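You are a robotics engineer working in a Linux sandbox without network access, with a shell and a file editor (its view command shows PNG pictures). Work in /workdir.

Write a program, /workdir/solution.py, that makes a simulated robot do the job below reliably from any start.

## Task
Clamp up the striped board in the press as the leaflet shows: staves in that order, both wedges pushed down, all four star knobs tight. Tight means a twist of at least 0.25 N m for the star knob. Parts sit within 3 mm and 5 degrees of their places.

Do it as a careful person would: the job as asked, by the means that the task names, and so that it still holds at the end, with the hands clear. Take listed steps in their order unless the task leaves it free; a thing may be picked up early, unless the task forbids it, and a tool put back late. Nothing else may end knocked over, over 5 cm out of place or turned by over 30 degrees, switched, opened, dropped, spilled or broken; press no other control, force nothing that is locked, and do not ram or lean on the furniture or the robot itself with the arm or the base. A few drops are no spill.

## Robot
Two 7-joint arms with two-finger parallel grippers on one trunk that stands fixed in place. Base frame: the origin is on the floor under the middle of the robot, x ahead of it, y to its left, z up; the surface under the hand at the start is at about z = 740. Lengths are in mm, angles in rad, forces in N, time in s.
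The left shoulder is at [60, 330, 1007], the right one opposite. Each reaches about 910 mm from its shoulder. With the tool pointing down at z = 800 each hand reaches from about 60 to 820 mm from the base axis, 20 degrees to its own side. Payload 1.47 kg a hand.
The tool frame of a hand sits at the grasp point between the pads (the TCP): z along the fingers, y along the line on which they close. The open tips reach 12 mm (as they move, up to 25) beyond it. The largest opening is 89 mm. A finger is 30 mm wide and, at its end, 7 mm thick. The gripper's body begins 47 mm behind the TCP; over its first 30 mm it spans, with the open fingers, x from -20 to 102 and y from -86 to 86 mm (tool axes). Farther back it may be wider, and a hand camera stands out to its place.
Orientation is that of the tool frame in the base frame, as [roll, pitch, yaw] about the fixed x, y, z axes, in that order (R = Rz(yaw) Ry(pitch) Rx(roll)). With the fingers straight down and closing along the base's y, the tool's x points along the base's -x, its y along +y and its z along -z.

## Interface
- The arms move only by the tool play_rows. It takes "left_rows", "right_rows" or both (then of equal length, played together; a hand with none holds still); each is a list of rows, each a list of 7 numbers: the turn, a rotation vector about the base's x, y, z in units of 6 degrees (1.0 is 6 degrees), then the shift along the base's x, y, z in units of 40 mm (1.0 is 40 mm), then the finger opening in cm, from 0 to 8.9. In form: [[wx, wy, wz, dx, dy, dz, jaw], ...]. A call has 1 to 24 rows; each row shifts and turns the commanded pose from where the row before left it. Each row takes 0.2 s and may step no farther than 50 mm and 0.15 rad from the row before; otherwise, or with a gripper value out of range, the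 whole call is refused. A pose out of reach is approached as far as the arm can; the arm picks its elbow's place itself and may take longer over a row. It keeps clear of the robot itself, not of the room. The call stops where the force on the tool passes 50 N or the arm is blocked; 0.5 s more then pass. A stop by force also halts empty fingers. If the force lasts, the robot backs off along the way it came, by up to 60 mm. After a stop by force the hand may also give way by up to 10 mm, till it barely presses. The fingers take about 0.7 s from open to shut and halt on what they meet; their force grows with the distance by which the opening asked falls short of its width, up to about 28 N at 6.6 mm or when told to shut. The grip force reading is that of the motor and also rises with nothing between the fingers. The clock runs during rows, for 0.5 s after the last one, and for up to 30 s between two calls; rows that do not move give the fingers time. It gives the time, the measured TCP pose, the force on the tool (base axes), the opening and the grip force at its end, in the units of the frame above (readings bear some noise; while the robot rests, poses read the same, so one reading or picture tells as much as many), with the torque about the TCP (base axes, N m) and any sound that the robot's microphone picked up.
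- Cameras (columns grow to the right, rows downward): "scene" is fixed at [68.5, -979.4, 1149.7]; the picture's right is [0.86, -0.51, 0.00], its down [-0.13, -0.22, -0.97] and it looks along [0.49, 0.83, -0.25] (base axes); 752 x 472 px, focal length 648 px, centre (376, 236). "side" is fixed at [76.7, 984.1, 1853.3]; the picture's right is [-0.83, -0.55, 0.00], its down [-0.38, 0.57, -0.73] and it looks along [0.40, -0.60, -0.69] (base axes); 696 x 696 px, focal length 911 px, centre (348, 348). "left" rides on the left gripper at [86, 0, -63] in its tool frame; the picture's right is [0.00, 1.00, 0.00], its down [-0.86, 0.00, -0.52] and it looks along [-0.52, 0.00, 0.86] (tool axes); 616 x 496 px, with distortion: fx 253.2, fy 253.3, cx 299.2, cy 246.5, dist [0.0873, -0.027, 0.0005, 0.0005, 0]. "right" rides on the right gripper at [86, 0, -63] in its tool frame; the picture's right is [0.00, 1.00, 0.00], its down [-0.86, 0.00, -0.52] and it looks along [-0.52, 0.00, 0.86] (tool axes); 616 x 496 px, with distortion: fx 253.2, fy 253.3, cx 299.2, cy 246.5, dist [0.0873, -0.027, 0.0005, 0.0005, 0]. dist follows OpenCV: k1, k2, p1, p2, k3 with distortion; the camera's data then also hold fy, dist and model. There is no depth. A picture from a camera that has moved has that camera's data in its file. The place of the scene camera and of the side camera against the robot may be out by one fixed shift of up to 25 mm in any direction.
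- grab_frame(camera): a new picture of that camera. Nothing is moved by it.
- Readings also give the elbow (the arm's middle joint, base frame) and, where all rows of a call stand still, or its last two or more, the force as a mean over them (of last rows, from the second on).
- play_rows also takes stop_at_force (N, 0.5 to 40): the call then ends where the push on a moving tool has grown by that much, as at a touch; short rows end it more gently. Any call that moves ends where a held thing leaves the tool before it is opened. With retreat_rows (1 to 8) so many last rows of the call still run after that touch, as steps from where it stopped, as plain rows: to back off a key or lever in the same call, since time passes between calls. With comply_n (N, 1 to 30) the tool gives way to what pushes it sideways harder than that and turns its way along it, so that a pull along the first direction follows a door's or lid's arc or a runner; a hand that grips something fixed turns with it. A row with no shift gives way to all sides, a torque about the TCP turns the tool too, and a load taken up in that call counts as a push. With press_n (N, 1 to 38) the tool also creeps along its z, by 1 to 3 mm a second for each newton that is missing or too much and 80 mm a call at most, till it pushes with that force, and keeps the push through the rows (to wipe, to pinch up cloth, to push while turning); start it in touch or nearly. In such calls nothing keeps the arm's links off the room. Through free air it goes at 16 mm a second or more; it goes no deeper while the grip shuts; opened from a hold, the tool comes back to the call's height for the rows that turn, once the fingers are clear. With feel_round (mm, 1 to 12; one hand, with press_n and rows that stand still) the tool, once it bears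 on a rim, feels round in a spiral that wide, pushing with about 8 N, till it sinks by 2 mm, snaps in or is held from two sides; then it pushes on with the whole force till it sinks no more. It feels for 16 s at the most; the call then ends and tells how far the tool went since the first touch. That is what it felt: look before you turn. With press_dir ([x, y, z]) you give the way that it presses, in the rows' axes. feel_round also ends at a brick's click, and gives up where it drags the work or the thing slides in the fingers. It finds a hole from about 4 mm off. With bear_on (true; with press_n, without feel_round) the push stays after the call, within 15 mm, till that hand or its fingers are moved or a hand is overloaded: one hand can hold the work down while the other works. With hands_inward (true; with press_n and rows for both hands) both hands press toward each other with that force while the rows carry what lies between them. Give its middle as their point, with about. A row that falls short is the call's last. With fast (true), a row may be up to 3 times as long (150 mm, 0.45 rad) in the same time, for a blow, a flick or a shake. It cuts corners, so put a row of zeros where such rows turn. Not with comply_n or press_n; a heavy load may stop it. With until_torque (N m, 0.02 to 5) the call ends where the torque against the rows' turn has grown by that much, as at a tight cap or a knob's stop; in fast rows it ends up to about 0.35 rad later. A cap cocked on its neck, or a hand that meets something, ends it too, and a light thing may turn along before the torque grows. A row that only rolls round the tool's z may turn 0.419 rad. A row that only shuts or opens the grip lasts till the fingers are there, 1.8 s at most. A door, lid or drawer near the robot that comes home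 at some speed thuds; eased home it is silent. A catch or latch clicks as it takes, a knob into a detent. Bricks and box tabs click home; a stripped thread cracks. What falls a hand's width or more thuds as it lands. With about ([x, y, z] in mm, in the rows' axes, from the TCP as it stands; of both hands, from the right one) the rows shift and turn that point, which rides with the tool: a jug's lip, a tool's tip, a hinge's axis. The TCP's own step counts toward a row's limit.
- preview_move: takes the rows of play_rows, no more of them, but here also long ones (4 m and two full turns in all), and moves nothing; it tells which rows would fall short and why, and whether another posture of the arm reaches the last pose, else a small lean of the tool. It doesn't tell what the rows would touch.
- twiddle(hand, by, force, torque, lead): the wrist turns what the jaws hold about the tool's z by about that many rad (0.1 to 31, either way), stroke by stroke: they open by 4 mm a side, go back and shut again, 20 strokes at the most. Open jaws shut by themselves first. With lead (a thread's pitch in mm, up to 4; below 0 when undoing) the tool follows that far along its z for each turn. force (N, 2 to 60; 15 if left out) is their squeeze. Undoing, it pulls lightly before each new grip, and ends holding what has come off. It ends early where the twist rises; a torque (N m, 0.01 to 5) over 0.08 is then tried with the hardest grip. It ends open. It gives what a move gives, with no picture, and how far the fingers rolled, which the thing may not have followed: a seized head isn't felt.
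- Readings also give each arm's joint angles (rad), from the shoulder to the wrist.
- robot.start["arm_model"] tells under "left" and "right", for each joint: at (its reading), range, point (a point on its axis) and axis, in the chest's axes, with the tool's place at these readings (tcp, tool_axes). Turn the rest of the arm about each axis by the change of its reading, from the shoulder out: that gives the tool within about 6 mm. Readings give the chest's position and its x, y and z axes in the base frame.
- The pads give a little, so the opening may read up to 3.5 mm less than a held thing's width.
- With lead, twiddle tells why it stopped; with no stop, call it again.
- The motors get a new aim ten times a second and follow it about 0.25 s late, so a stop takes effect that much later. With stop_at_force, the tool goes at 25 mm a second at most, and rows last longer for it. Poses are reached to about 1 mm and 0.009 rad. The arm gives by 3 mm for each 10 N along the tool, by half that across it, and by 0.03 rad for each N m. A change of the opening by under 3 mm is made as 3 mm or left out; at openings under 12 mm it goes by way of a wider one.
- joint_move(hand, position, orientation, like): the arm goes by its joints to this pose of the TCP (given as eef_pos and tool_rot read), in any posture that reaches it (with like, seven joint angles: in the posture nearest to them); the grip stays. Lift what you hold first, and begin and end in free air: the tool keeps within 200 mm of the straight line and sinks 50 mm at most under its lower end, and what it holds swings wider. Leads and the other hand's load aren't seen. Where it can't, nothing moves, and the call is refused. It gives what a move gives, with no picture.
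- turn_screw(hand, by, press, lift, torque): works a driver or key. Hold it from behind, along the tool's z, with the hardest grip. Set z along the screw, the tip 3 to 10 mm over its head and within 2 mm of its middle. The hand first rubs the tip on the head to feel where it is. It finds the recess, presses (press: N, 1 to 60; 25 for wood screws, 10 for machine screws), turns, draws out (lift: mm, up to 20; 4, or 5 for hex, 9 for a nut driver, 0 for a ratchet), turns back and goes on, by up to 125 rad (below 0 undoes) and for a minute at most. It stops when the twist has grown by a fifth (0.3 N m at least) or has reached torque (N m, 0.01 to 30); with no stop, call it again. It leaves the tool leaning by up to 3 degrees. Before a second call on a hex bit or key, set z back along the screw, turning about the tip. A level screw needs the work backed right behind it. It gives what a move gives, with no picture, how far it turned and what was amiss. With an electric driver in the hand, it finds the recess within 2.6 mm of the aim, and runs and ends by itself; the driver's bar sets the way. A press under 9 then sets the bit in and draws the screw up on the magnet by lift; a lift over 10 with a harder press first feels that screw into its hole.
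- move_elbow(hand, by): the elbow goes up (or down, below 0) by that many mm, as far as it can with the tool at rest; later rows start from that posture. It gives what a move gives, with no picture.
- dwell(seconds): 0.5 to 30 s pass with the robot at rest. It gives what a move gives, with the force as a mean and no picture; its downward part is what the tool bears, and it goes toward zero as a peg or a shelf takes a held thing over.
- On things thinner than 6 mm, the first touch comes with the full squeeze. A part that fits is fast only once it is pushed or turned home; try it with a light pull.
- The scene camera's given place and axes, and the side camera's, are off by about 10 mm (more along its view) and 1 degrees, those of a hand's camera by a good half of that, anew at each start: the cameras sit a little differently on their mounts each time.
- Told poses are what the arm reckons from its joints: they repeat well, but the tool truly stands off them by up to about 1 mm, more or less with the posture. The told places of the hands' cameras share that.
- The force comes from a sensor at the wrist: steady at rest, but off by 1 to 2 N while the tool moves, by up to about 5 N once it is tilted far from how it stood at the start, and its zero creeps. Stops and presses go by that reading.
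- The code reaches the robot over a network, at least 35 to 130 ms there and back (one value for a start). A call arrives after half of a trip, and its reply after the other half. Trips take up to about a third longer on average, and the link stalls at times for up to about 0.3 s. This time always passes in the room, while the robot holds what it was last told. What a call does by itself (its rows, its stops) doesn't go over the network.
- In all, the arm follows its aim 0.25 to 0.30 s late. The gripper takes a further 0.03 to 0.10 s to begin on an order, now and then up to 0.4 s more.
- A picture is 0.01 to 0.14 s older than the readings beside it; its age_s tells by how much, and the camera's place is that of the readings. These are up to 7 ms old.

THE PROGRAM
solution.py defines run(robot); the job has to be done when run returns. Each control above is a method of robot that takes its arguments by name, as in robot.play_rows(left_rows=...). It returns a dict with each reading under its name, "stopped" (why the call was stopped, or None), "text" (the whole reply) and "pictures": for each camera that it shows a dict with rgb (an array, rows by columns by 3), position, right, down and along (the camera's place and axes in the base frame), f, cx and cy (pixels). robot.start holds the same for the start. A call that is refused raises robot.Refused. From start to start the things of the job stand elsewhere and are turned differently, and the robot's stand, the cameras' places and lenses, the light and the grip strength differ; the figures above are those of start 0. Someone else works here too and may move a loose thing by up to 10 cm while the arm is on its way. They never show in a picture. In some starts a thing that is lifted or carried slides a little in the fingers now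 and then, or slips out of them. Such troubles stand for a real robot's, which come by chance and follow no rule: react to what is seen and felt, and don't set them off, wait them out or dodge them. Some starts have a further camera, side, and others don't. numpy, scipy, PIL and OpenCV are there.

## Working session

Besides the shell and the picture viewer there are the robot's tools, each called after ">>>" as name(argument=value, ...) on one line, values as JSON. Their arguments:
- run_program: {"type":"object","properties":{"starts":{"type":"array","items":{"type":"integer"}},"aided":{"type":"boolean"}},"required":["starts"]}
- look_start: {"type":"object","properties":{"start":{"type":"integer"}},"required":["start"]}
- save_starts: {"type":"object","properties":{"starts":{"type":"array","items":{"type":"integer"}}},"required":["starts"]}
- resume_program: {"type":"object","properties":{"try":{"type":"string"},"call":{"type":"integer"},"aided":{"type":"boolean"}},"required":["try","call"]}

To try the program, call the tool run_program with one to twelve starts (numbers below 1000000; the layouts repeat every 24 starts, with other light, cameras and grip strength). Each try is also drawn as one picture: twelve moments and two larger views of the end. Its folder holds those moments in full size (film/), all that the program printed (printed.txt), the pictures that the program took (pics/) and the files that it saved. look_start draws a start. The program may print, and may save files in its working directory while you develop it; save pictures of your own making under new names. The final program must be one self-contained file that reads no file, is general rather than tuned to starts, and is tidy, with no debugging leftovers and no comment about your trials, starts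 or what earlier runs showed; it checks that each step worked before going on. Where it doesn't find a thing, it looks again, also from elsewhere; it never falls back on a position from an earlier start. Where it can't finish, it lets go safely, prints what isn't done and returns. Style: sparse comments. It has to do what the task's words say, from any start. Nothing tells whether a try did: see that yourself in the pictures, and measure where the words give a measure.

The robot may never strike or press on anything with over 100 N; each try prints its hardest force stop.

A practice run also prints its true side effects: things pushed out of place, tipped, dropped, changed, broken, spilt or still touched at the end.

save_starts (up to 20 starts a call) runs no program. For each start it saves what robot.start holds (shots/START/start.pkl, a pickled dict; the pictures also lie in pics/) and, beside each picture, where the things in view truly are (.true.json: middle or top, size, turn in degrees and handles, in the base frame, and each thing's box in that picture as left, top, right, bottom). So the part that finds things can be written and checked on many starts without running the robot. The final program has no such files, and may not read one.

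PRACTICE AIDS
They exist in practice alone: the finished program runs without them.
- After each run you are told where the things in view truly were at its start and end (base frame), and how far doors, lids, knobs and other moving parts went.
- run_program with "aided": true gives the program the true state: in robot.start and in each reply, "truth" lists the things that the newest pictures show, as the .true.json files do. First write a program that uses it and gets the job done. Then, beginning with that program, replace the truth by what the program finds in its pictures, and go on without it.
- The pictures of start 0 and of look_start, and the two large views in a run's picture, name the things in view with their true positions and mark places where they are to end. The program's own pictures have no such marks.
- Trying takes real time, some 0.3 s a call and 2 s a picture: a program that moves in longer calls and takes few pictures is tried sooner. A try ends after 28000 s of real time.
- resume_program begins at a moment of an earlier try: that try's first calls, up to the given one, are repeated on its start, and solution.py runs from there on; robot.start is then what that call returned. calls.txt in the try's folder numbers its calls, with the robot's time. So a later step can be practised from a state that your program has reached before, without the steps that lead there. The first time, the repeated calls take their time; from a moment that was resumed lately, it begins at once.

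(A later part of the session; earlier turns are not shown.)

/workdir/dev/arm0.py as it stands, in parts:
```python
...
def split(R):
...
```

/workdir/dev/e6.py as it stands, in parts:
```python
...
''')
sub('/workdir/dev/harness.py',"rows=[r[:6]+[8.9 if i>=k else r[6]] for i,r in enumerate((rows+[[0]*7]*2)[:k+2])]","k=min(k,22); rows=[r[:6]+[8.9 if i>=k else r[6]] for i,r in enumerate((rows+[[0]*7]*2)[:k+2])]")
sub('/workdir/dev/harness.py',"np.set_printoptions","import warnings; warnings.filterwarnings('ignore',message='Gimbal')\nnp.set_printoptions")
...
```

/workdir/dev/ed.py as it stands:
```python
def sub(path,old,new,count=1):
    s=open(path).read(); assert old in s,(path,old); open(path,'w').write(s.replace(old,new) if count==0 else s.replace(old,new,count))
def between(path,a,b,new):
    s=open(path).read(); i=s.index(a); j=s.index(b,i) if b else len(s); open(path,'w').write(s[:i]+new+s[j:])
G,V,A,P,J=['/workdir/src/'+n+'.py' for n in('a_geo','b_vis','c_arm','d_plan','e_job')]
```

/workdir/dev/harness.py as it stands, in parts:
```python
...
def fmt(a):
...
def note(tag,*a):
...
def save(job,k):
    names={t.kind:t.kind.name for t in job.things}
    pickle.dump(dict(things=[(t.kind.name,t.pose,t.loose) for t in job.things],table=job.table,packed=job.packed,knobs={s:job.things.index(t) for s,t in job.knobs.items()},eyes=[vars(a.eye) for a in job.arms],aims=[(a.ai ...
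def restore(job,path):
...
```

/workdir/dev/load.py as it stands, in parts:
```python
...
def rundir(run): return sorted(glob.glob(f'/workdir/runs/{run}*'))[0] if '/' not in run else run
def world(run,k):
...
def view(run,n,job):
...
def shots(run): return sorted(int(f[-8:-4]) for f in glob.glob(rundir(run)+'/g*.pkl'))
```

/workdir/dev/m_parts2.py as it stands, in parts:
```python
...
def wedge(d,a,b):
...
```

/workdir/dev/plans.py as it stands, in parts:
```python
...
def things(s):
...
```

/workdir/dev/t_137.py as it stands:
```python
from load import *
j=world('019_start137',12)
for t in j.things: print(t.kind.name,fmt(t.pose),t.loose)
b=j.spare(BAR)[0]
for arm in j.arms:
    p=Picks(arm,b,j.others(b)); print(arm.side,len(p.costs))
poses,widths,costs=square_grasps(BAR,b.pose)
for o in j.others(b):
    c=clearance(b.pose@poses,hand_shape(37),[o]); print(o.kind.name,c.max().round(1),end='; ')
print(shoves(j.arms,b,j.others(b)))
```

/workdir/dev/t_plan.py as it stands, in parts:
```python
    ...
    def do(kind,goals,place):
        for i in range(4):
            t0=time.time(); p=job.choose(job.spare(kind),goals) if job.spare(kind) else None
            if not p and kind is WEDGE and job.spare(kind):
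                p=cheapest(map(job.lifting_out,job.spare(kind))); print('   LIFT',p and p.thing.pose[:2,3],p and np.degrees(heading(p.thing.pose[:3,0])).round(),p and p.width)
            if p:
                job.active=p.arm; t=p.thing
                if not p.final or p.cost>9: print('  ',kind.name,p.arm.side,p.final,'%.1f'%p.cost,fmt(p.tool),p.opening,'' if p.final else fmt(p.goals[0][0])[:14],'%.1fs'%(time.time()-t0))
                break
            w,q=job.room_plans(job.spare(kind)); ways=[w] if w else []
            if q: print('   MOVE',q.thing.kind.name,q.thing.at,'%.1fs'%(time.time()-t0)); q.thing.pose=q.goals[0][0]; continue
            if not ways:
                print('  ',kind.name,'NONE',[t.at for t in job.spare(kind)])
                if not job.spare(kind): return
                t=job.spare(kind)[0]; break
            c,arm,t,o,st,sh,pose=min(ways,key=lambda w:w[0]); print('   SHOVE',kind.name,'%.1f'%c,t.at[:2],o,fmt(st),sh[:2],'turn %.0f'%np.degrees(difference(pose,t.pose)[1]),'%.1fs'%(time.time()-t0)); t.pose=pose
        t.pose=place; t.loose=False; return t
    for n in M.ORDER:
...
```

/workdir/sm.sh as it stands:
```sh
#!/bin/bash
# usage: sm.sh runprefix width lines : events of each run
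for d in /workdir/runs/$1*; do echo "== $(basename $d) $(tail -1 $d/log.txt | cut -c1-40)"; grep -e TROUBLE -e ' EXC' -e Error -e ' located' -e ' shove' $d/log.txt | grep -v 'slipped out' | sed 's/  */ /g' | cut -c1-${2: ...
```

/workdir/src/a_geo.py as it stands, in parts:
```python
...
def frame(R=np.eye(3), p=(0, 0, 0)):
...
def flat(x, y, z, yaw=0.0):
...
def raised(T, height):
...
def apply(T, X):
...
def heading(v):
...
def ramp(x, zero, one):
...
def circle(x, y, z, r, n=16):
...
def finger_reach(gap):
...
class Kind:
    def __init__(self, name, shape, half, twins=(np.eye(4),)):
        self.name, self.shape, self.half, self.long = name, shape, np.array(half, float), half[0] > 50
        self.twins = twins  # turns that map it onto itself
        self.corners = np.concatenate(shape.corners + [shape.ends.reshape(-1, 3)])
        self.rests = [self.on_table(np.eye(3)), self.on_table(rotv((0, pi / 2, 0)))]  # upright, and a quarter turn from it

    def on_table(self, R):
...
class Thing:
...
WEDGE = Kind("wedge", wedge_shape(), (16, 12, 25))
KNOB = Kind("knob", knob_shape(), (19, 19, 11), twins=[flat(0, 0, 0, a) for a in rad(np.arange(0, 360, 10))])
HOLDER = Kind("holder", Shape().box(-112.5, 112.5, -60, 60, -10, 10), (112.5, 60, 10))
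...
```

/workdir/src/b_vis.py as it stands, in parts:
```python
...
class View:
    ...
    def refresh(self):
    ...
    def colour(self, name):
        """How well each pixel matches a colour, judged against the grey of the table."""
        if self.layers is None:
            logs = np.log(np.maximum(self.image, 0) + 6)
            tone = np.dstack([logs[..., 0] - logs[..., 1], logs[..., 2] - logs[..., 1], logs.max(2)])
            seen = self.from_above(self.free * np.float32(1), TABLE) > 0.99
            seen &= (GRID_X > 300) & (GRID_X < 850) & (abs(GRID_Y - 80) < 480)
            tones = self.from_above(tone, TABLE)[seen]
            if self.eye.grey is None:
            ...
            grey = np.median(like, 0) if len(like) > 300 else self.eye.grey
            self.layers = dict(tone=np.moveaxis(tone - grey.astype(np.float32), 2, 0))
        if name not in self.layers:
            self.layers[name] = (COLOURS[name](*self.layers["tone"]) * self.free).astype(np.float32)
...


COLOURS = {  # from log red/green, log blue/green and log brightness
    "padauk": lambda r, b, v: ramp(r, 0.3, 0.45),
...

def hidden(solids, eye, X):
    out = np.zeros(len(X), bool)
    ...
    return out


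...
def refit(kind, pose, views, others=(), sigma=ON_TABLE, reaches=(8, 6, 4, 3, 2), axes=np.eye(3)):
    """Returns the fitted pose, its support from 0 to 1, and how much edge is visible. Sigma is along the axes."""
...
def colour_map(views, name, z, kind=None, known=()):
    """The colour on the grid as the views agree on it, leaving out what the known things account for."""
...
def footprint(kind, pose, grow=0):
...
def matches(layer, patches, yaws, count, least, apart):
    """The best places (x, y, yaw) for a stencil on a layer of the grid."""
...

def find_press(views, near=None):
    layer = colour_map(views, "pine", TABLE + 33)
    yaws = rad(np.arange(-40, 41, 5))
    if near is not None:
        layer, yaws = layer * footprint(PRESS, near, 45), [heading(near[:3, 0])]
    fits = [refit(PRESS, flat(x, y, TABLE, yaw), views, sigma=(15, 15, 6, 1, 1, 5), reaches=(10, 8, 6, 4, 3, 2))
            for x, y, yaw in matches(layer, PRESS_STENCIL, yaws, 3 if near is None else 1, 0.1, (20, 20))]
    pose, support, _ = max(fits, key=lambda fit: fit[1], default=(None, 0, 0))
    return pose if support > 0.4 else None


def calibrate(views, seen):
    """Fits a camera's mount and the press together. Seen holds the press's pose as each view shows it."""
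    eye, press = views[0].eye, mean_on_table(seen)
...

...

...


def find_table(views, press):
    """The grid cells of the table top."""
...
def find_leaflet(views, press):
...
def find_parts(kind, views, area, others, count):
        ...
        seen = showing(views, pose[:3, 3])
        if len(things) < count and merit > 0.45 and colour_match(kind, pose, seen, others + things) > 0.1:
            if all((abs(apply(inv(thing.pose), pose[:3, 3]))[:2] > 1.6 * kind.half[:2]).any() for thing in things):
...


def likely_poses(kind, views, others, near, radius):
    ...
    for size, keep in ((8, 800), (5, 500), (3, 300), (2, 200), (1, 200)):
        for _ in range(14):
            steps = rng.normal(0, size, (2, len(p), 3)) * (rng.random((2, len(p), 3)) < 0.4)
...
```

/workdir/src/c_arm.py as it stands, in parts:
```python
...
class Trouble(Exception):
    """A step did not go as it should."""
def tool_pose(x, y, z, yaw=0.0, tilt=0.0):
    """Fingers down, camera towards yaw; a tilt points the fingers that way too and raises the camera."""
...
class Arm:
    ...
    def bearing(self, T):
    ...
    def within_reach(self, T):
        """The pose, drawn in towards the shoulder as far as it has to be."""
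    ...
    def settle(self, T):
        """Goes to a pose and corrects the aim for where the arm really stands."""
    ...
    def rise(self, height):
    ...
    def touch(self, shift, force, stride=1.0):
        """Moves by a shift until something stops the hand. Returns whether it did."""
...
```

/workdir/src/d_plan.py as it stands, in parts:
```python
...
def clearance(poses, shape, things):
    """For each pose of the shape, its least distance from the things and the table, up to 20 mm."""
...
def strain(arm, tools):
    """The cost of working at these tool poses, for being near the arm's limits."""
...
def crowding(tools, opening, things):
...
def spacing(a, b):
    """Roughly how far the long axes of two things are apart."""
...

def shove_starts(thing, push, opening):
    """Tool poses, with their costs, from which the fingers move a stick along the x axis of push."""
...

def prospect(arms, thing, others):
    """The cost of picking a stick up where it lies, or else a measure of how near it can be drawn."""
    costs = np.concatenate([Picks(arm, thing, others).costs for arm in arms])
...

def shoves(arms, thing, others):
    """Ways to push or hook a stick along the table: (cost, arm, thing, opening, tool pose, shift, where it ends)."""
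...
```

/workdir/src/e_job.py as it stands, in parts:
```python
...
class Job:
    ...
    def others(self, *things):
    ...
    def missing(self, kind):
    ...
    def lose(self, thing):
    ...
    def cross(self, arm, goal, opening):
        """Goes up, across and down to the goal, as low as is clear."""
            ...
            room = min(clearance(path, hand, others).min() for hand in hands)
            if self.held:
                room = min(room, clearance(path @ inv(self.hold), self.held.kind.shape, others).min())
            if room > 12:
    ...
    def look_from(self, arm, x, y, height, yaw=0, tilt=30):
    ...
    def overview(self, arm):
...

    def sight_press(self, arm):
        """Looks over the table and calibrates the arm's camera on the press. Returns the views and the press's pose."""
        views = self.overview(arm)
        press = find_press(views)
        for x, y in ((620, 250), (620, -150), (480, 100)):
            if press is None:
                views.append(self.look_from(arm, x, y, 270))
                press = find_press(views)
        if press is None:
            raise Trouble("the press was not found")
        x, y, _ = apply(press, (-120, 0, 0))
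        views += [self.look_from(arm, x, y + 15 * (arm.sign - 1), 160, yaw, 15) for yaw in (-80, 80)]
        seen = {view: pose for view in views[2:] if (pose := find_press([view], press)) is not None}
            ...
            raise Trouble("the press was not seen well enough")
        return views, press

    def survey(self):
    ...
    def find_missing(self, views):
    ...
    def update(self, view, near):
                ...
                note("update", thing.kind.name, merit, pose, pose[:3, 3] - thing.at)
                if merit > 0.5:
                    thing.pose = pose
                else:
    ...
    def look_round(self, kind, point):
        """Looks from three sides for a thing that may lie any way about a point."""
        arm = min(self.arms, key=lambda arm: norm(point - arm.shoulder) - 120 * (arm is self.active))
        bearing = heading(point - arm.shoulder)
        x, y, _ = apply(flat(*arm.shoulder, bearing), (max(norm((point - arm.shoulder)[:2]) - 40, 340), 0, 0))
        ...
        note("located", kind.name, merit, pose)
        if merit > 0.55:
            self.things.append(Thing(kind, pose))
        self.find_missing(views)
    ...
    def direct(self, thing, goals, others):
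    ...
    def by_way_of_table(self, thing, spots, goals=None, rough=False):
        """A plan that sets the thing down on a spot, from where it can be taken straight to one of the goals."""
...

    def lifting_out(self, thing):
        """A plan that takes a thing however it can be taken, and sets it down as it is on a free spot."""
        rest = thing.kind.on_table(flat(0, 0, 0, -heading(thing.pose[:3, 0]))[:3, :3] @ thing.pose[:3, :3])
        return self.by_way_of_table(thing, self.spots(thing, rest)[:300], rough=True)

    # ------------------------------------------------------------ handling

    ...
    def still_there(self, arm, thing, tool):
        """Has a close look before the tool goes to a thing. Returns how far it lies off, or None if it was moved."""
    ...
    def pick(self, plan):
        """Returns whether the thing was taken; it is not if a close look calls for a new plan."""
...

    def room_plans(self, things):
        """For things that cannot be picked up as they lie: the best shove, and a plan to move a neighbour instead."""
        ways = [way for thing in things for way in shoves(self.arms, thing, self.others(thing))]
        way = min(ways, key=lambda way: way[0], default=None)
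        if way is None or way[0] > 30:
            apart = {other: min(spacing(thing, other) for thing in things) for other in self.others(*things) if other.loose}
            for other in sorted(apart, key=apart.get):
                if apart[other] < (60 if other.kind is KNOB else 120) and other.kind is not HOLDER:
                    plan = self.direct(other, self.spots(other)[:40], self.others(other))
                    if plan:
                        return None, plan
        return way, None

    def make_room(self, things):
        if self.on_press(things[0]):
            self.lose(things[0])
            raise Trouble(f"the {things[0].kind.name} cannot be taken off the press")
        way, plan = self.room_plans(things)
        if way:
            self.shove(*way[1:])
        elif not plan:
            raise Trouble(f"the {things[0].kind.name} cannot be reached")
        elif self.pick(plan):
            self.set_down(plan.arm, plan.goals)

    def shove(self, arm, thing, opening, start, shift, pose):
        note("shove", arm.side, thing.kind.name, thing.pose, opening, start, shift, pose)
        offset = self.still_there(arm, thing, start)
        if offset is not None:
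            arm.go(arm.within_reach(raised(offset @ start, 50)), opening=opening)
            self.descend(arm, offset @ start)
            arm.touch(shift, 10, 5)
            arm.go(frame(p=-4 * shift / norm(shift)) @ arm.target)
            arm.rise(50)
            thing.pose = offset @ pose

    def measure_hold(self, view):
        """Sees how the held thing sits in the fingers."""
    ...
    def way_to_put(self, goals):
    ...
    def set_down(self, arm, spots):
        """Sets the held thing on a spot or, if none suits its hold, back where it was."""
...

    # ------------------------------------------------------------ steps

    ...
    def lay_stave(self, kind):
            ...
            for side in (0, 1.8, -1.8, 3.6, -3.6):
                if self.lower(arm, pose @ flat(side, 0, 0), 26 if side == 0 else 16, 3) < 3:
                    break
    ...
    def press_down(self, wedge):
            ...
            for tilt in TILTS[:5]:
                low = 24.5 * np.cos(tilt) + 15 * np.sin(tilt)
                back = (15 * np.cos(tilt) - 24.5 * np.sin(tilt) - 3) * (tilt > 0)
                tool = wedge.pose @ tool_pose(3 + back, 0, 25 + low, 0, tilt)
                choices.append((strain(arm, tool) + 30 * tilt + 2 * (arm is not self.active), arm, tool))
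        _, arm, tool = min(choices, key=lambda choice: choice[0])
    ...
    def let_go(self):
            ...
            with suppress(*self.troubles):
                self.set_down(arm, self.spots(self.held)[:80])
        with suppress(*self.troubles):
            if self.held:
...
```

```bash
cd /workdir/dev; cat > e12.py <<'E'
from ed import *
between(P,"def shove_starts","def prospect",'''def fingertip(point, yaw, tilt):
    """The tool pose that sets the lowest part of the shut fingers on a point."""
    tip, c, s = finger_reach(0), np.cos(tilt), np.sin(tilt)
    return flat(*point, yaw) @ tool_pose((15 * c - tip * s) * (tilt > 0), 0, tip * c + 15 * s, 0, tilt)


''')
sub(P,'"""The cost of picking a stick up','"""The cost of picking a thing up')
between(P,"def shoves(arms",None,'''def drags(arms, thing, others):
    """Ways to drag a thing with the fingertips on its top: (cost, arm, thing, tool pose, shift)."""
    kind, axis, starts, ways = thing.kind, thing.pose[:3, 0], [], []
    top = thing.at + (0, 0, (kind.corners * (not kind.long, 1, 1) @ thing.pose[2, :3]).max())
    for arm in arms:
        choices = list(product((0, -45, 45, -90, 90) if kind.long else (0,), rad(np.arange(-90, 91, 30)), TILTS[::2]))
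        tools = np.array([fingertip(top + offset * axis, arm.bearing(thing.pose) + yaw, tilt) for offset, yaw, tilt in choices])
        offsets, _, tilts = abs(np.array(choices)).T
        costs = 3 * tilts + offsets / 60 + strain(arm, tools) + crowding(tools, 0, others)
        best = np.argsort(costs)[:min(np.isfinite(costs).sum(), 40)]
        starts += [(arm, tools[best], offsets[best], costs[best])] * (len(best) > 0)
    room = min(clearance([raised(thing.pose, 4)], kind.shape, others)[0] - 0.5, 3)
    for ahead in circle(0, 0, 0, 1, 16) if starts else ():
        for distance in (25, 50, 90, 140):
            moves = np.array([frame(p=ahead * d) for d in np.linspace(0, distance, 7)[1:]])
            end = Thing(kind, moves[-1] @ thing.pose)
            if clearance(moves @ raised(thing.pose, 4), kind.shape, others).min() < room or end.at[0] < min(thing.at[0], 340):
                break
            options = []
            for arm, tools, offsets, costs in starts:
                costs = costs + offsets * norm(np.cross(ahead, axis)) / 25
                costs = costs + np.max([strain(arm, move @ tools) + crowding(move @ tools, 0, others) for move in moves[1::2]], 0)
                options.append((costs.min(), arm, tools[costs.argmin()]))
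            cost, arm, tool = min(options, key=lambda option: option[0])
            if np.isfinite(cost):
                ways.append((cost + prospect(arms, end, others) + distance / 50, arm, thing, tool, ahead * distance))
    return ways
''')
between(J,"    def room_plans","    def measure_hold",'''    def room_plans(self, things):
        """For things that cannot be picked up as they lie: the best drag, or else a plan to move a neighbour."""
        ways = [way for thing in things for way in drags(self.arms, thing, self.others(thing))]
        way = min(ways, key=lambda way: way[0], default=None)
        if way is None or way[0] > 30:
            apart = {other: min(spacing(thing, other) for thing in things) for other in self.others(*things) if other.loose}
            for other in sorted(apart, key=apart.get):
                if apart[other] < (60 if other.kind is KNOB else 120) and other.kind is not HOLDER and not other.toppled:
                    plan = self.direct(other, self.spots(other)[:40], self.others(other))
                    if plan:
                        return None, plan
        return way, None

    def make_room(self, things):
        way, plan = self.room_plans(things)
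        if way:
            self.drag(*way[1:])
        elif not plan:
            self.lose(things[0])
            raise Trouble(f"the {things[0].kind.name} cannot be reached")
        elif self.pick(plan):
            self.set_down(plan.arm, plan.goals)

    def drag(self, arm, thing, start, shift):
        note("drag", arm.side, thing.kind.name, thing.pose, start, shift)
        offset = self.still_there(arm, thing, start)
        if offset is not None:
            start = offset @ start
            arm.go(arm.within_reach(raised(start, 50)), opening=0)
            arm.settle(raised(start, 18))
            if arm.go(raised(start, -9), stride=2.5, stop_at_force=4):
                arm.go(raised(arm.target, -3))
                arm.touch(shift, 12, 5)
                thing.pose = frame(p=(arm.pose - start)[:3, 3] * (1, 1, 0)) @ thing.pose
            arm.rise(50)

''')
between(J,"        if self.held:\n            if self.held.kind is kind and not","        for _ in range(14):",'''        if self.held:  # an attempt went wrong, so the hold is not to be trusted
            thing = self.held
            self.put_aside()
            self.lose(thing)
''')
sub(J,"    def lifting_out(self, thing):",'''    def spots_as_it_lies(self, thing):
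        return self.spots(thing, thing.kind.on_table(flat(0, 0, 0, -heading(thing.pose[:3, 0]))[:3, :3] @ thing.pose[:3, :3]))[:300]

    def lifting_out(self, thing):''')
between(J,"        rest = thing.kind.on_table(flat(0, 0, 0, -heading","    # ------------------------------------------------------------ handling","        return self.by_way_of_table(thing, self.spots_as_it_lies(thing), rough=True)\n\n")
sub(J,"    # ------------------------------------------------------------ steps",'''    def put_aside(self):
        spots = self.spots(self.held)[:80]
        self.set_down(self.active, spots if self.way_to_put(spots) else self.spots_as_it_lies(self.held))

    # ------------------------------------------------------------ steps''')
sub(J,"                self.set_down(arm, self.spots(self.held)[:80])\n        with","                self.put_aside()\n        with")
sub(J,"key=lambda arm: norm(point - arm.shoulder) - 120 * (arm is self.active))","\n                  key=lambda arm: np.interp(norm((point - arm.shoulder)[:2]), (160, 360, 560, 1560), (600, 0, 0, 1000)) - 120 * (arm is self.active))")
sub(J,"arm = min(self.arms, \n","arm = min(self.arms,\n")
sub(J,"                if merit > 0.5:\n                    thing.pose = pose","                if merit > thing.kind.sure:\n                    thing.pose = pose")
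sub(J,"        if merit > 0.55:\n            self.things.append","        if merit > max(kind.sure, 0.55):\n            self.things.append")
sub(V,"merit > 0.45 and colour_match","merit > kind.sure and colour_match")
sub(G,"twins=(np.eye(4),)):","twins=(np.eye(4),), sure=0.48):")
sub(G,"        self.twins = twins  # turns that map it onto itself\n","        self.twins = twins  # turns that map it onto itself\n        self.sure = sure  # the least merit of a fit that is believed\n")
sub(G,"for a in rad(np.arange(0, 360, 10))])","for a in rad(np.arange(0, 360, 10))], sure=0.6)")
sub(J,"26 if side == 0 else 16, 3) < 3:","26 if side == 0 else 16, 3) < 6:")
between(J,"                low = 24.5 * np.cos(tilt)","                choices.append((strain(arm, tool) + 30","                tool = wedge.pose @ fingertip((3 * (tilt == 0), 0, 25), 0, tilt)\n")
# glare
sub(V,"            self.layers = dict(tone=np.moveaxis(tone - grey.astype(np.float32), 2, 0))\n",'''            r, b, v = np.moveaxis(tone - grey.astype(np.float32), 2, 0)
            v = np.where(v > 0, v / np.clip((np.log(261) - grey[2]) / 0.25, 0.4, 1), v)  # little is brighter than a glaring table
            self.layers = dict(tone=(r, b, v, ramp(self.image.max(2), 244, 253) * ramp(v, 0.04, 0.12)))
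''')
between(V,"COLOURS = {","def hidden",'''COLOURS = {  # from log red/green, log blue/green, log brightness and glare
    "padauk": lambda r, b, v, g: ramp(r, 0.3, 0.45),
    "walnut": lambda r, b, v, g: ramp(r, 0.1, 0.17) * ramp(r, 0.45, 0.33) * ramp(b, -0.5, -0.35) * ramp(v, 0.2, 0.08),
    "ash": lambda r, b, v, g: ramp(r, 0.24, 0.18) * ramp(b, -0.45, -0.35)
    * np.max([g, ramp(v, 0.1, 0.25) * ramp(r - b, 0, 0.05), ramp(r - b, 0.26, 0.33) * ramp(r + b, 0.03, -0.02)], 0),
    "bar": lambda r, b, v, g: ramp(b - r, 0.2, 0.45),
    "wedge": lambda r, b, v, g: ramp(b + r, -0.25, -0.45) * ramp(r, 0.45, 0.3),
    "knob": lambda r, b, v, g: ramp(v, -0.05, -0.35) * ramp(abs(r - b), 0.3, 0.18),
    "pine": lambda r, b, v, g: np.maximum(g, ramp(r - b, 0.1, 0.25) * ramp(v, 0.03, 0.2)) * ramp(r, 0.35, 0.25) * ramp(b, -0.6, -0.45),
    "paper": lambda r, b, v, g: ramp(v, 0.08, 0.22) * ramp(abs(r - b), 0.2, 0.1),
    "table": lambda r, b, v, g: ramp(np.hypot(r, b), 0.1, 0.06) * ramp(v, 0.25, 0.15) * ramp(v, -0.6, -0.4),
}


''')
between(V,"def find_press","def calibrate",'''def find_press(views, near=None):
    layer = colour_map(views, "pine", TABLE + 33)
    yaws, places = rad(np.arange(-40, 41, 5)), []
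    if near is not None:
        layer, yaws = layer * footprint(PRESS, near, 45), [heading(near[:3, 0])]
        places = [(*near[:2, 3], *yaws)]
    places += matches(layer, PRESS_STENCIL, yaws, 5 if near is None else 1, 0.1, (20, 20))
    fits = [refit(PRESS, flat(x, y, TABLE, yaw), views, sigma=(15, 15, 6, 1, 1, 5), reaches=(10, 8, 6, 4, 3, 2)) for x, y, yaw in places]
    pose, support, _ = max(fits, key=lambda fit: fit[1], default=(None, 0, 0))
    return pose if support > 0.4 else None


''')
between(J,"    def sight_press","        x, y, _ = apply(press, (-120",'''    def sight_press(self, arm):
        """Looks over the table and calibrates the arm's camera on the press. Returns the views and the press's pose."""
        views, near = self.overview(arm), self.press and self.press.pose
        press = find_press(views, near)
        for x, y in ((620, 250), (620, -150), (480, 100)):
            if press is None:
                views.append(self.look_from(arm, x, y, 270))
                press = find_press(views, near)
        if press is None:
            self.arms.reverse()  # the other camera may see it better
            raise Trouble("the press was not found")
''')
sub(J,"        return views, press\n","        self.press = Thing(PRESS, press)\n        return views, press\n")
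sub('harness.py',"eyes=[vars(a.eye) for a in job.arms],aims=[(a.aim,a.opening) for a in job.arms],bias=[a.bias for a in job.arms]","eyes=[vars(a.eye) for a in (job.left,job.right)],aims=[(a.aim,a.opening) for a in (job.left,job.right)],bias=[a.bias for a in (job.left,job.right)]")
between('t_plan.py',"            c,arm,t,o,st,sh,pose","        t.pose=place","            c,arm,t,st,sh=min(ways,key=lambda w:w[0]); print('   DRAG',kind.name,'%.1f'%c,t.at[:2],fmt(st),sh[:2],'%.1fs'%(time.time()-t0)); t.pose=frame(p=sh)@t.pose\n")
E
python e12.py; sed -i 's/shoves/drags/' t_137.py; sed -i "s/' shove'/' drag '/" ../sm.sh
cat > t_glare.py <<'E'
from load import *
def survey(r,level):
    j=world(r,1); ns=shots(r); n1=[int(l.split()[0]) for l in open(rundir(r)+'/log.txt') if 'STEP 1 ' in l][0]; V=[view(r,n,j) for n in ns if n<=n1][-10-(r[-3:]=='136'):]
    truth={tuple(t['centre']):t['name'] for v in V for t in v.truth}; out=[]
    for h in('left','right'):
        own=[v for v in V if v.hand==h]; e=own[0].eye; gain=level/(np.exp(e.grey[2])-6) if level else 1; e.grey=None
        for v in own: v.image=cv2.GaussianBlur(np.clip(v.rgb*np.float32(gain),0,255).round(),(0,0),.7); v.refresh()
        p=find_press(own[:3]); out.append(h[0]+('-' if p is None else '%.0f'%norm(p[:2,3]-j.press.at[:2])))
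    j.table=find_table(V,j.press.pose); L=find_leaflet(V,j.press.pose); old=[t for t in j.things if t.kind is LEAFLET]
    out.append('L-' if L is None else 'L%.0f'%norm(L[:3,3]-old[0].at) if old else 'L?'); out.append('T%.2f'%(j.table.sum()*CELL**2/1e6))
    j.things=[t for t in j.things if not t.loose]; j.find_missing(V)
    bad=[t.kind.name for t in j.things if t.loose and min([norm(t.at-c) for c,n in truth.items() if t.kind.name in n],default=99)>8]
    return ' '.join(out+['miss:'+k.name for k in (HOLDER,*STOCK) for _ in range(j.missing(k))]+['BAD:'+b for b in bad])
for r in sys.argv[2:]:
    print(r,*['| %s: %s'%(l,survey(r,l)) for l in map(int,sys.argv[1].split(','))],flush=True)
E
(timeout 560 python t_glare.py 0,225,238,100 019_start136 019_start121 019_start134 019_start130 019_start133 019_start140 2>&1 | tail -8) & (timeout 560 python t_plan.py 0 3 4 5 6 7 10 12 13 15 17 19 20 23 > ../tmp/plan.txt 2>&1); wait; grep -v -e arcs -e LIFT -e 'wedge right' ../tmp/plan.txt | cut -c1-130
```

```text
019_start136 | 0: l0 r1 L1 T1.08 miss:walnut | 225: l0 r1 L3 T1.08 miss:walnut | 238: l0 r1 L10 T1.10 miss:walnut miss:wedge | 100: l0 r- L3 T1.08 miss:walnut
019_start121 | 0: l0 r0 L0 T1.06 | 225: l0 r0 L0 T1.06 | 238: l0 r0 L1 T1.07 | 100: l0 r0 L0 T1.06
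019_start134 | 0: l1 r1 L0 T1.06 miss:knob | 225: l1 r- L- T1.07 | 238: l- r- L- T1.02 miss:holder miss:padauk miss:knob miss:knob miss:knob BAD:knob | 100: l1 r1 L0 T1.06 miss:knob
019_start130 | 0: l0 r1 L0 T1.06 | 225: l0 r1 L10 T1.06 | 238: l0 r- L10 T1.06 | 100: l0 r1 L13 T1.06
019_start133 | 0: l0 r1 L0 T1.07 | 225: l0 r1 L0 T1.08 | 238: l0 r1 L- T1.06 | 100: l0 r1 L0 T1.07
019_start140 | 0: l0 r1 L0 T1.07 | 225: l0 r1 L12 T1.07 | 238: l0 r- L96 T1.07 | 100: l0 r1 L4 T1.07
L 0 18
   DRAG ash 5.8 [863. 462.] <861.3 461.7 790.7 y9.3 t35.0> [-140.    0.] 6.4s
L 3 18
   DRAG ash 8.4 [886. 529.] <874.9 526.3 788.3 y13.5 t55.0> [-129.3  -53.6] 6.8s
L 4 18
   DRAG ash 3.0 [780. 416.] <787.6 416.9 789.7 y6.8 t16.0> [-46.2  19.1] 6.1s
L 5 18
   DRAG ash 3.8 [793. 372.] <800.7 372.4 789.7 y3.3 t16.0> [-63.6  63.6] 5.1s
L 6 18
   DRAG ash 3.9 [809. 313.] <816.7 312.8 789.7 y-1.3 t16.0> [-63.6  63.6] 6.2s
L 7 18
   DRAG ash 5.8 [857. 372.] <855.2 371.9 790.7 y3.0 t35.0> [-129.3   53.6] 6.4s
L 10 18
   DRAG walnut 7.3 [900. 337.] <893.3 336.9 789.9 y0.5 t45.0> [-140.    0.] 4.2s
   walnut left True 9.3 <759.8 339.2 781.2 y-86.0 t20.0> 40.0  0.2s
L 12 18
   DRAG walnut 1.9 [622. 154.] <622.0 154.0 786.5 y12.6 t0.0> [17.7 17.7] 7.6s
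L 13 18
   DRAG ash 4.3 [821. 435.] <824.2 435.4 790.5 y7.9 t25.0> [-83.1  34.4] 8.3s
   DRAG bar 41.7 [ 850. -305.] <848.2 -305.1 790.7 y1.8 t35.0> [-25.   0.] 5.5s
   DRAG bar 41.1 [ 825. -305.] <828.2 -304.9 790.5 y1.9 t25.0> [-17.7 -17.7] 6.0s
   DRAG bar 40.5 [ 807.3 -322.7] <815.0 -322.6 789.7 y0.6 t16.0> [-17.7 -17.7] 5.2s
   MOVE knob [ 735. -332.  771.] 5.5s
L 15 18
   MOVE ash [752. 380. 751.] 4.6s
   DRAG padauk 4.3 [814. 381.] <817.2 381.2 790.5 y3.9 t25.0> [-83.1  34.4] 6.3s
L 17 18
   DRAG ash 4.8 [843. 421.] <846.2 421.4 790.5 y6.6 t25.0> [-90.   0.] 5.8s
L 19 18
   DRAG ash 6.4 [878. 474.] <871.4 472.8 789.9 y10.0 t45.0> [-140.    0.] 5.6s
L 20 18
   DRAG ash 4.3 [815. 466.] <818.2 466.6 790.5 y10.2 t25.0> [-83.1  34.4] 8.0s
L 23 18
   DRAG ash 5.0 [838. 470.] <836.3 469.7 790.7 y10.2 t35.0> [-90.   0.] 8.1s
```

```bash
cd /workdir; ls; ls src dev | head -100; wc -l src/*.py
```

```text
build.py
dev
lg.sh
mont.py
pics
runs
shots
sm.sh
solution.py
src
start0
t1.py
t_tri.py
tmp
tools_a.py
tools_b.py
dev:
__pycache__
arm0.py
cols.pkl
e1.py
e10.py
e11.py
e12.py
e2.py
e3.py
e4.py
e5.py
e6.py
e7.py
e8.py
e9.py
ed.py
geo0.py
harness.py
load.py
m_col.py
m_fing.py
m_knob.py
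m_parts.py
m_parts2.py
m_press.py
main_dev.py
off.py
plans.py
press_fit.pkl
show.py
t_136.py
t_137.py
t_58.py
t_bed.py
t_cal.py
t_cal2.py
t_cal3.py
t_cal4.py
t_det.py
t_exp.py
t_fing.py
t_glare.py
t_j.py
t_k.py
t_kc.py
t_kf.py
t_knob.py
t_leaf.py
t_leaf2.py
t_loc.py
t_plan.py
t_right.py
t_tone.py
t_w.py

src:
__pycache__
a_geo.py
b_vis.py
c_arm.py
d_plan.py
e_job.py
  284 src/a_geo.py
  517 src/b_vis.py
  155 src/c_arm.py
  226 src/d_plan.py
  739 src/e_job.py
 1921 total
```

```bash
cd /workdir; cat src/d_plan.py
```

```text
from c_arm import *
# ---------------------------------------------------------------- planning

def clearance(poses, shape, things):
    """For each pose of the shape, its least distance from the things and the table, up to 20 mm."""
    boxes = np.asarray(poses)[:, None] @ shape.box_poses
    turns, centres, halves = boxes[..., :3, :3], boxes[..., :3, 3], shape.box_halves
    least = np.minimum((centres[..., 2] - (abs(turns[..., 2, :]) * halves).sum(-1)).min(1) - TABLE, 20)
    for thing in things:
        for box, half in zip(thing.pose @ thing.kind.shape.box_poses, thing.kind.shape.box_halves):
            offset = (centres - box[:3, 3]) @ box[:3, :3]
            extent = (abs(box[:3, :3].T @ turns) @ halves[..., None])[..., 0]
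            n, m = np.nonzero((abs(offset) - half - extent).max(-1) < 20)
            if len(n):
                own = np.swapaxes(box[:3, :3].T @ turns[n, m], 1, 2)
                crossed = np.cross(own[:, :, None], np.eye(3)).reshape(-1, 9, 3)
                crossed /= norm(crossed, axis=2, keepdims=True) + 1e-6
                axes = np.concatenate([np.broadcast_to(np.eye(3), own.shape), own, crossed], 1)
                gaps = (abs(axes @ offset[n, m][..., None]) - abs(axes @ np.swapaxes(own, 1, 2)) @ halves[m][..., None])[..., 0]
                np.minimum.at(least, n, (gaps - abs(axes) @ half).max(1))
    return least


TILTS = rad(np.array([0, 4, 8, 12, 16, 20, 25, 30, 35, 40, 45, 50, 55]))
PAD_X, PAD_BACK = (a.ravel() for a in np.meshgrid(np.linspace(-15, 15, 16), np.linspace(0, 40, 21)))


def grasp(kind, up, closing, tilt, depth, offset=0.0):
    """A tool pose in the thing's frame, with the pads' lowest corner at a depth under the thing's top."""
    ahead = np.cross(up, closing)
    z = np.sin(tilt) * ahead - np.cos(tilt) * up
    pad_z = finger_reach(grip_width(kind, closing)) - PAD_BACK
    low, forward = pad_z * np.cos(tilt) - PAD_X * np.sin(tilt), pad_z * np.sin(tilt) + PAD_X * np.cos(tilt)
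    under = low - low.max() + depth
    middle = forward[(under >= 0) & (under <= 12)].mean()
    origin = up * (abs(up) @ kind.half - depth + low.max()) + ahead * (offset - middle)
    return frame(np.array([np.cross(closing, z), closing, z]).T, origin)


def grip_width(kind, closing):
    return 38.0 if kind is KNOB else 2 * abs(closing) @ kind.half


def square_grasps(kind, pose):
    """Grasps of an upright thing: (tool poses in its frame, widths, costs)."""
    up, long = np.eye(3)[2] * np.sign(pose[2, 2]), kind.long
    closings = circle(0, 0, 0, 1, 36) if kind is KNOB else circle(0, 0, 0, 1, 4)[1::2]
    depths = {8: 2, 13: 0.6, 18: 0} if long else {12: 3, 18: 0} if kind is KNOB else {22: 0}
    poses, widths, costs = [], [], []
    for closing in closings:
        for tilt in TILTS:
            for depth, depth_cost in depths.items():
                for offset in (-70, -50, -25, 0, 8, 16, 24, 40, 60) if long else (0,):
                    G = grasp(kind, up, closing, tilt, depth + 4 * np.sin(tilt) * long * (depth < 18), offset)
                    cost = 7 * tilt + depth_cost + 0.05 * abs(offset)
                    if long:
                        end = apply(inv(G @ CAMERA), np.cross(up, closing) * kind.half[0] + up * 11)
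                        cost += 5 * ramp(-end[1] / max(end[2], 1), 0.72, 0.9)
                    poses.append(G), widths.append(grip_width(kind, closing)), costs.append(cost)
    return np.array(poses), np.array(widths), np.array(costs)


def turning_grasps(kind, pose):
    """Grasps of a toppled thing, with the tilts that a quarter turn in the fingers calls for."""
    vertical, (x, y, z) = pose[2, :3], np.eye(3)
    up = levelled(pose)[2, :3].round()
    if kind.long:
        sides = product((z, -z), (y, -y)) if up[0] else [(up, z), (up, -z)]
        choices = product(sides, (-20, -15, 0), (13, 17), (-30, 0, 30))
    else:
        closings, depths = ([x, -x] if up[1] else [y, -y]), (14, 19, 24)
        if kind is KNOB and vertical[2] < -0.95:
            closings, depths = circle(0, 0, 0, 1, 12), (19,)
        elif kind is KNOB:
            across = np.cross(vertical, z) / norm(vertical[:2])
            up, closings, depths = vertical, [across, -across], (24, 29)
        choices = product(product([up], closings), (-20, -15, 0, 15, 30, 45, 70), depths, (-10, -5, 0, 5, 10))
    poses, widths, costs = [], [], []
    for (up, closing), tilt, depth, offset in choices:
        middle = 5 * np.cross(up, closing)[2] * (kind is KNOB)
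        poses.append(grasp(kind, up, closing, rad(tilt), depth, middle + offset)), widths.append(grip_width(kind, closing))
        costs.append(abs(tilt + 20) / 40 + abs(offset) / kind.half[0] * 3 - depth / 8)
    return np.array(poses), np.array(widths), np.array(costs)


def rough_grasps(kind, pose):
    """Grasps with level fingers round a thing that lies askew, good only for lifting it to the table."""
    poses, widths, costs = [], [], []
    for yaw in heading(pose[:3, 0]) + rad(np.arange(0, 360, 180 if kind.long else 20)):
        for offset in range(-60, 61, 15) if kind.long else (-6, 0, 6):
            level = flat(*pose[:3, 3], yaw) @ flat(offset, 0, offset * pose[2, 0] * np.cos(yaw - heading(pose[:3, 0])) * kind.long)
            points = apply(inv(flat(*pose[:3, 3], yaw)) @ pose, kind.corners * (not kind.long, 1, 1))
            low, high = points.min(0), points.max(0)
            box = Kind(kind.name, kind.shape, (high - low) / 2)
            for tilt, share in product(rad(np.array((0, 20, 40))), (0.55, 0.8)):
                G = grasp(box, np.eye(3)[2], np.eye(3)[1], tilt, min(share * (high - low)[2] + 2, 32))
                poses.append(inv(pose) @ level @ frame(p=(low + high) / 2) @ G), widths.append((high - low)[1])
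                costs.append(3 * tilt + abs(offset) * (0.04 if kind.long else 0.2) - 6 * share + widths[-1] / 5)
    return np.array(poses), np.array(widths), np.array(costs)


def strain(arm, tools):
    """The cost of working at these tool poses, for being near the arm's limits."""
    cost = 0.12 * np.maximum(arm.stretch(tools) - 615, 0) + 3 * np.maximum(abs(arm.twist(tools)) - 2, 0)
    aside = abs(wrap(heading(tools[..., :3, 2]) - arm.bearing(tools))) * ramp(tools[..., 2, 2], -0.75, -0.4)
    return np.where(arm.reaches(tools), cost + 3 * aside ** 2, np.inf)


def crowding(tools, opening, things):
    room = clearance(tools, hand_shape(opening), things)
    return np.where(room > 1.2, 2 * np.maximum(3.5 - room, 0), np.inf)


class Picks:
    """The ways in which an arm can take hold of a thing, each with the opening to come down with."""

    def __init__(self, arm, thing, others, rough=False):
        self.arm, self.thing, self.others, self.rough = arm, thing, others, rough
        poses, widths, costs = (rough_grasps if rough else turning_grasps if thing.toppled else square_grasps)(thing.kind, thing.pose)
        costs = costs + strain(arm, thing.pose @ poses)
        ok = np.isfinite(costs)
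        poses, widths, costs = poses[ok], widths[ok], costs[ok]
        extra, openings = np.full(len(costs), np.inf), np.zeros(len(costs))
        for width in set(np.ceil(widths / 2) * 2):
            for play, play_cost in ((20, 0), (12, 0.7), (7, 2.5)):
                i = np.flatnonzero((np.ceil(widths / 2) * 2 == width) & (extra > play_cost))
                if len(i):
                    cost = crowding(thing.pose @ poses[i], width + play, others) + play_cost
                    better = cost < extra[i]
                    extra[i[better]], openings[i[better]] = cost[better], width + play
        ok = np.isfinite(extra)
        self.poses, self.widths, self.openings, self.costs = poses[ok], widths[ok], openings[ok], (costs + extra)[ok]

    def plan(self, goals):
        """The cheapest pick that also sets the thing on one of the goals, which are (pose, cost), or None."""
        best = best_put(self.arm, self.thing.kind, self.poses, self.widths, self.costs, goals, self.others)
        if best:
            cost, i, goal = best
            return Plan(self, cost, i, goals)


def best_put(arm, kind, holds, widths, costs, goals, others):
    """Of the holds (tool poses in the thing's frame) and the goals, the best pair: (cost, hold's index, thing's pose)."""
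    if not len(holds):
        return None
    poses = np.array([pose @ twin for pose, _ in goals for twin in kind.twins])
    tools = poses[:, None] @ holds
    total = np.repeat([cost for _, cost in goals], len(kind.twins))[:, None] + costs + strain(arm, tools)
    if kind is KNOB:
        total -= 0.3 * arm.twist(tools)
    order = np.argsort(total, axis=None)[:min(np.isfinite(total).sum(), 2400)]
    best = None
    for start in range(0, len(order), 150):
        g, i = np.unravel_index(order[start:start + 150], total.shape)
        if best and best[0] <= total[g[0], i[0]]:
            break
        cost = total[g, i] + crowding(tools[g, i], widths[i].max() + 3, others)
        k = cost.argmin()
        if cost[k] < (best[0] if best else np.inf):
            best = cost[k], i[k], poses[g[k]]
    return best


class Plan:
    def __init__(self, picks, cost, i, goals):
        self.arm, self.thing, self.rough, self.cost, self.goals, self.final = picks.arm, picks.thing, picks.rough, cost, goals, True
        self.hold, self.width, self.opening = picks.poses[i], picks.widths[i], picks.openings[i]

    @property
    def tool(self):
        return self.thing.pose @ self.hold


def cheapest(plans):
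    return min(filter(None, plans), key=lambda plan: plan.cost, default=None)


def spacing(a, b):
    """Roughly how far the long axes of two things are apart."""
    p, q = (apply(thing.pose, np.linspace(-1, 1, 9)[:, None] * (thing.kind.half[0], 0, 0)) for thing in (a, b))
    return norm(p[:, None] - q, axis=2).min()


def fingertip(point, yaw, tilt):
    """The tool pose that sets the lowest part of the shut fingers on a point."""
    tip, c, s = finger_reach(0), np.cos(tilt), np.sin(tilt)
    return flat(*point, yaw) @ tool_pose((15 * c - tip * s) * (tilt > 0), 0, tip * c + 15 * s, 0, tilt)


def prospect(arms, thing, others):
    """The cost of picking a thing up where it lies, or else a measure of how near it can be drawn."""
    costs = np.concatenate([Picks(arm, thing, others).costs for arm in arms])
    if len(costs):
        return costs.min()
    towards = min(((arm.shoulder - thing.at) * (1, 1, 0) for arm in arms), key=norm)
    poses = [frame(p=towards / norm(towards) * d + (0, 0, 4)) @ thing.pose for d in range(10, 130, 10)]
    return 10 + (norm(towards) - 8 * np.cumprod(clearance(poses, thing.kind.shape, others) > 2).sum()) / 25


def drags(arms, thing, others):
    """Ways to drag a thing with the fingertips on its top: (cost, arm, thing, tool pose, shift)."""
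    kind, axis, starts, ways = thing.kind, thing.pose[:3, 0], [], []
    top = thing.at + (0, 0, (kind.corners * (not kind.long, 1, 1) @ thing.pose[2, :3]).max())
    for arm in arms:
        choices = list(product((0, -45, 45, -90, 90) if kind.long else (0,), rad(np.arange(-90, 91, 30)), TILTS[::2]))
        tools = np.array([fingertip(top + offset * axis, arm.bearing(thing.pose) + yaw, tilt) for offset, yaw, tilt in choices])
        offsets, _, tilts = abs(np.array(choices)).T
        costs = 3 * tilts + offsets / 60 + strain(arm, tools) + crowding(tools, 0, others)
        best = np.argsort(costs)[:min(np.isfinite(costs).sum(), 40)]
        starts += [(arm, tools[best], offsets[best], costs[best])] * (len(best) > 0)
    room = min(clearance([raised(thing.pose, 4)], kind.shape, others)[0] - 0.5, 3)
    for ahead in circle(0, 0, 0, 1, 16) if starts else ():
        for distance in (25, 50, 90, 140):
            moves = np.array([frame(p=ahead * d) for d in np.linspace(0, distance, 7)[1:]])
            end = Thing(kind, moves[-1] @ thing.pose)
            if clearance(moves @ raised(thing.pose, 4), kind.shape, others).min() < room or end.at[0] < min(thing.at[0], 340):
                break
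            options = []
            for arm, tools, offsets, costs in starts:
                costs = costs + offsets * norm(np.cross(ahead, axis)) / 25
                costs = costs + np.max([strain(arm, move @ tools) + crowding(move @ tools, 0, others) for move in moves[1::2]], 0)
                options.append((costs.min(), arm, tools[costs.argmin()]))
            cost, arm, tool = min(options, key=lambda option: option[0])
            if np.isfinite(cost):
                ways.append((cost + prospect(arms, end, others) + distance / 50, arm, thing, tool, ahead * distance))
    return ways
```

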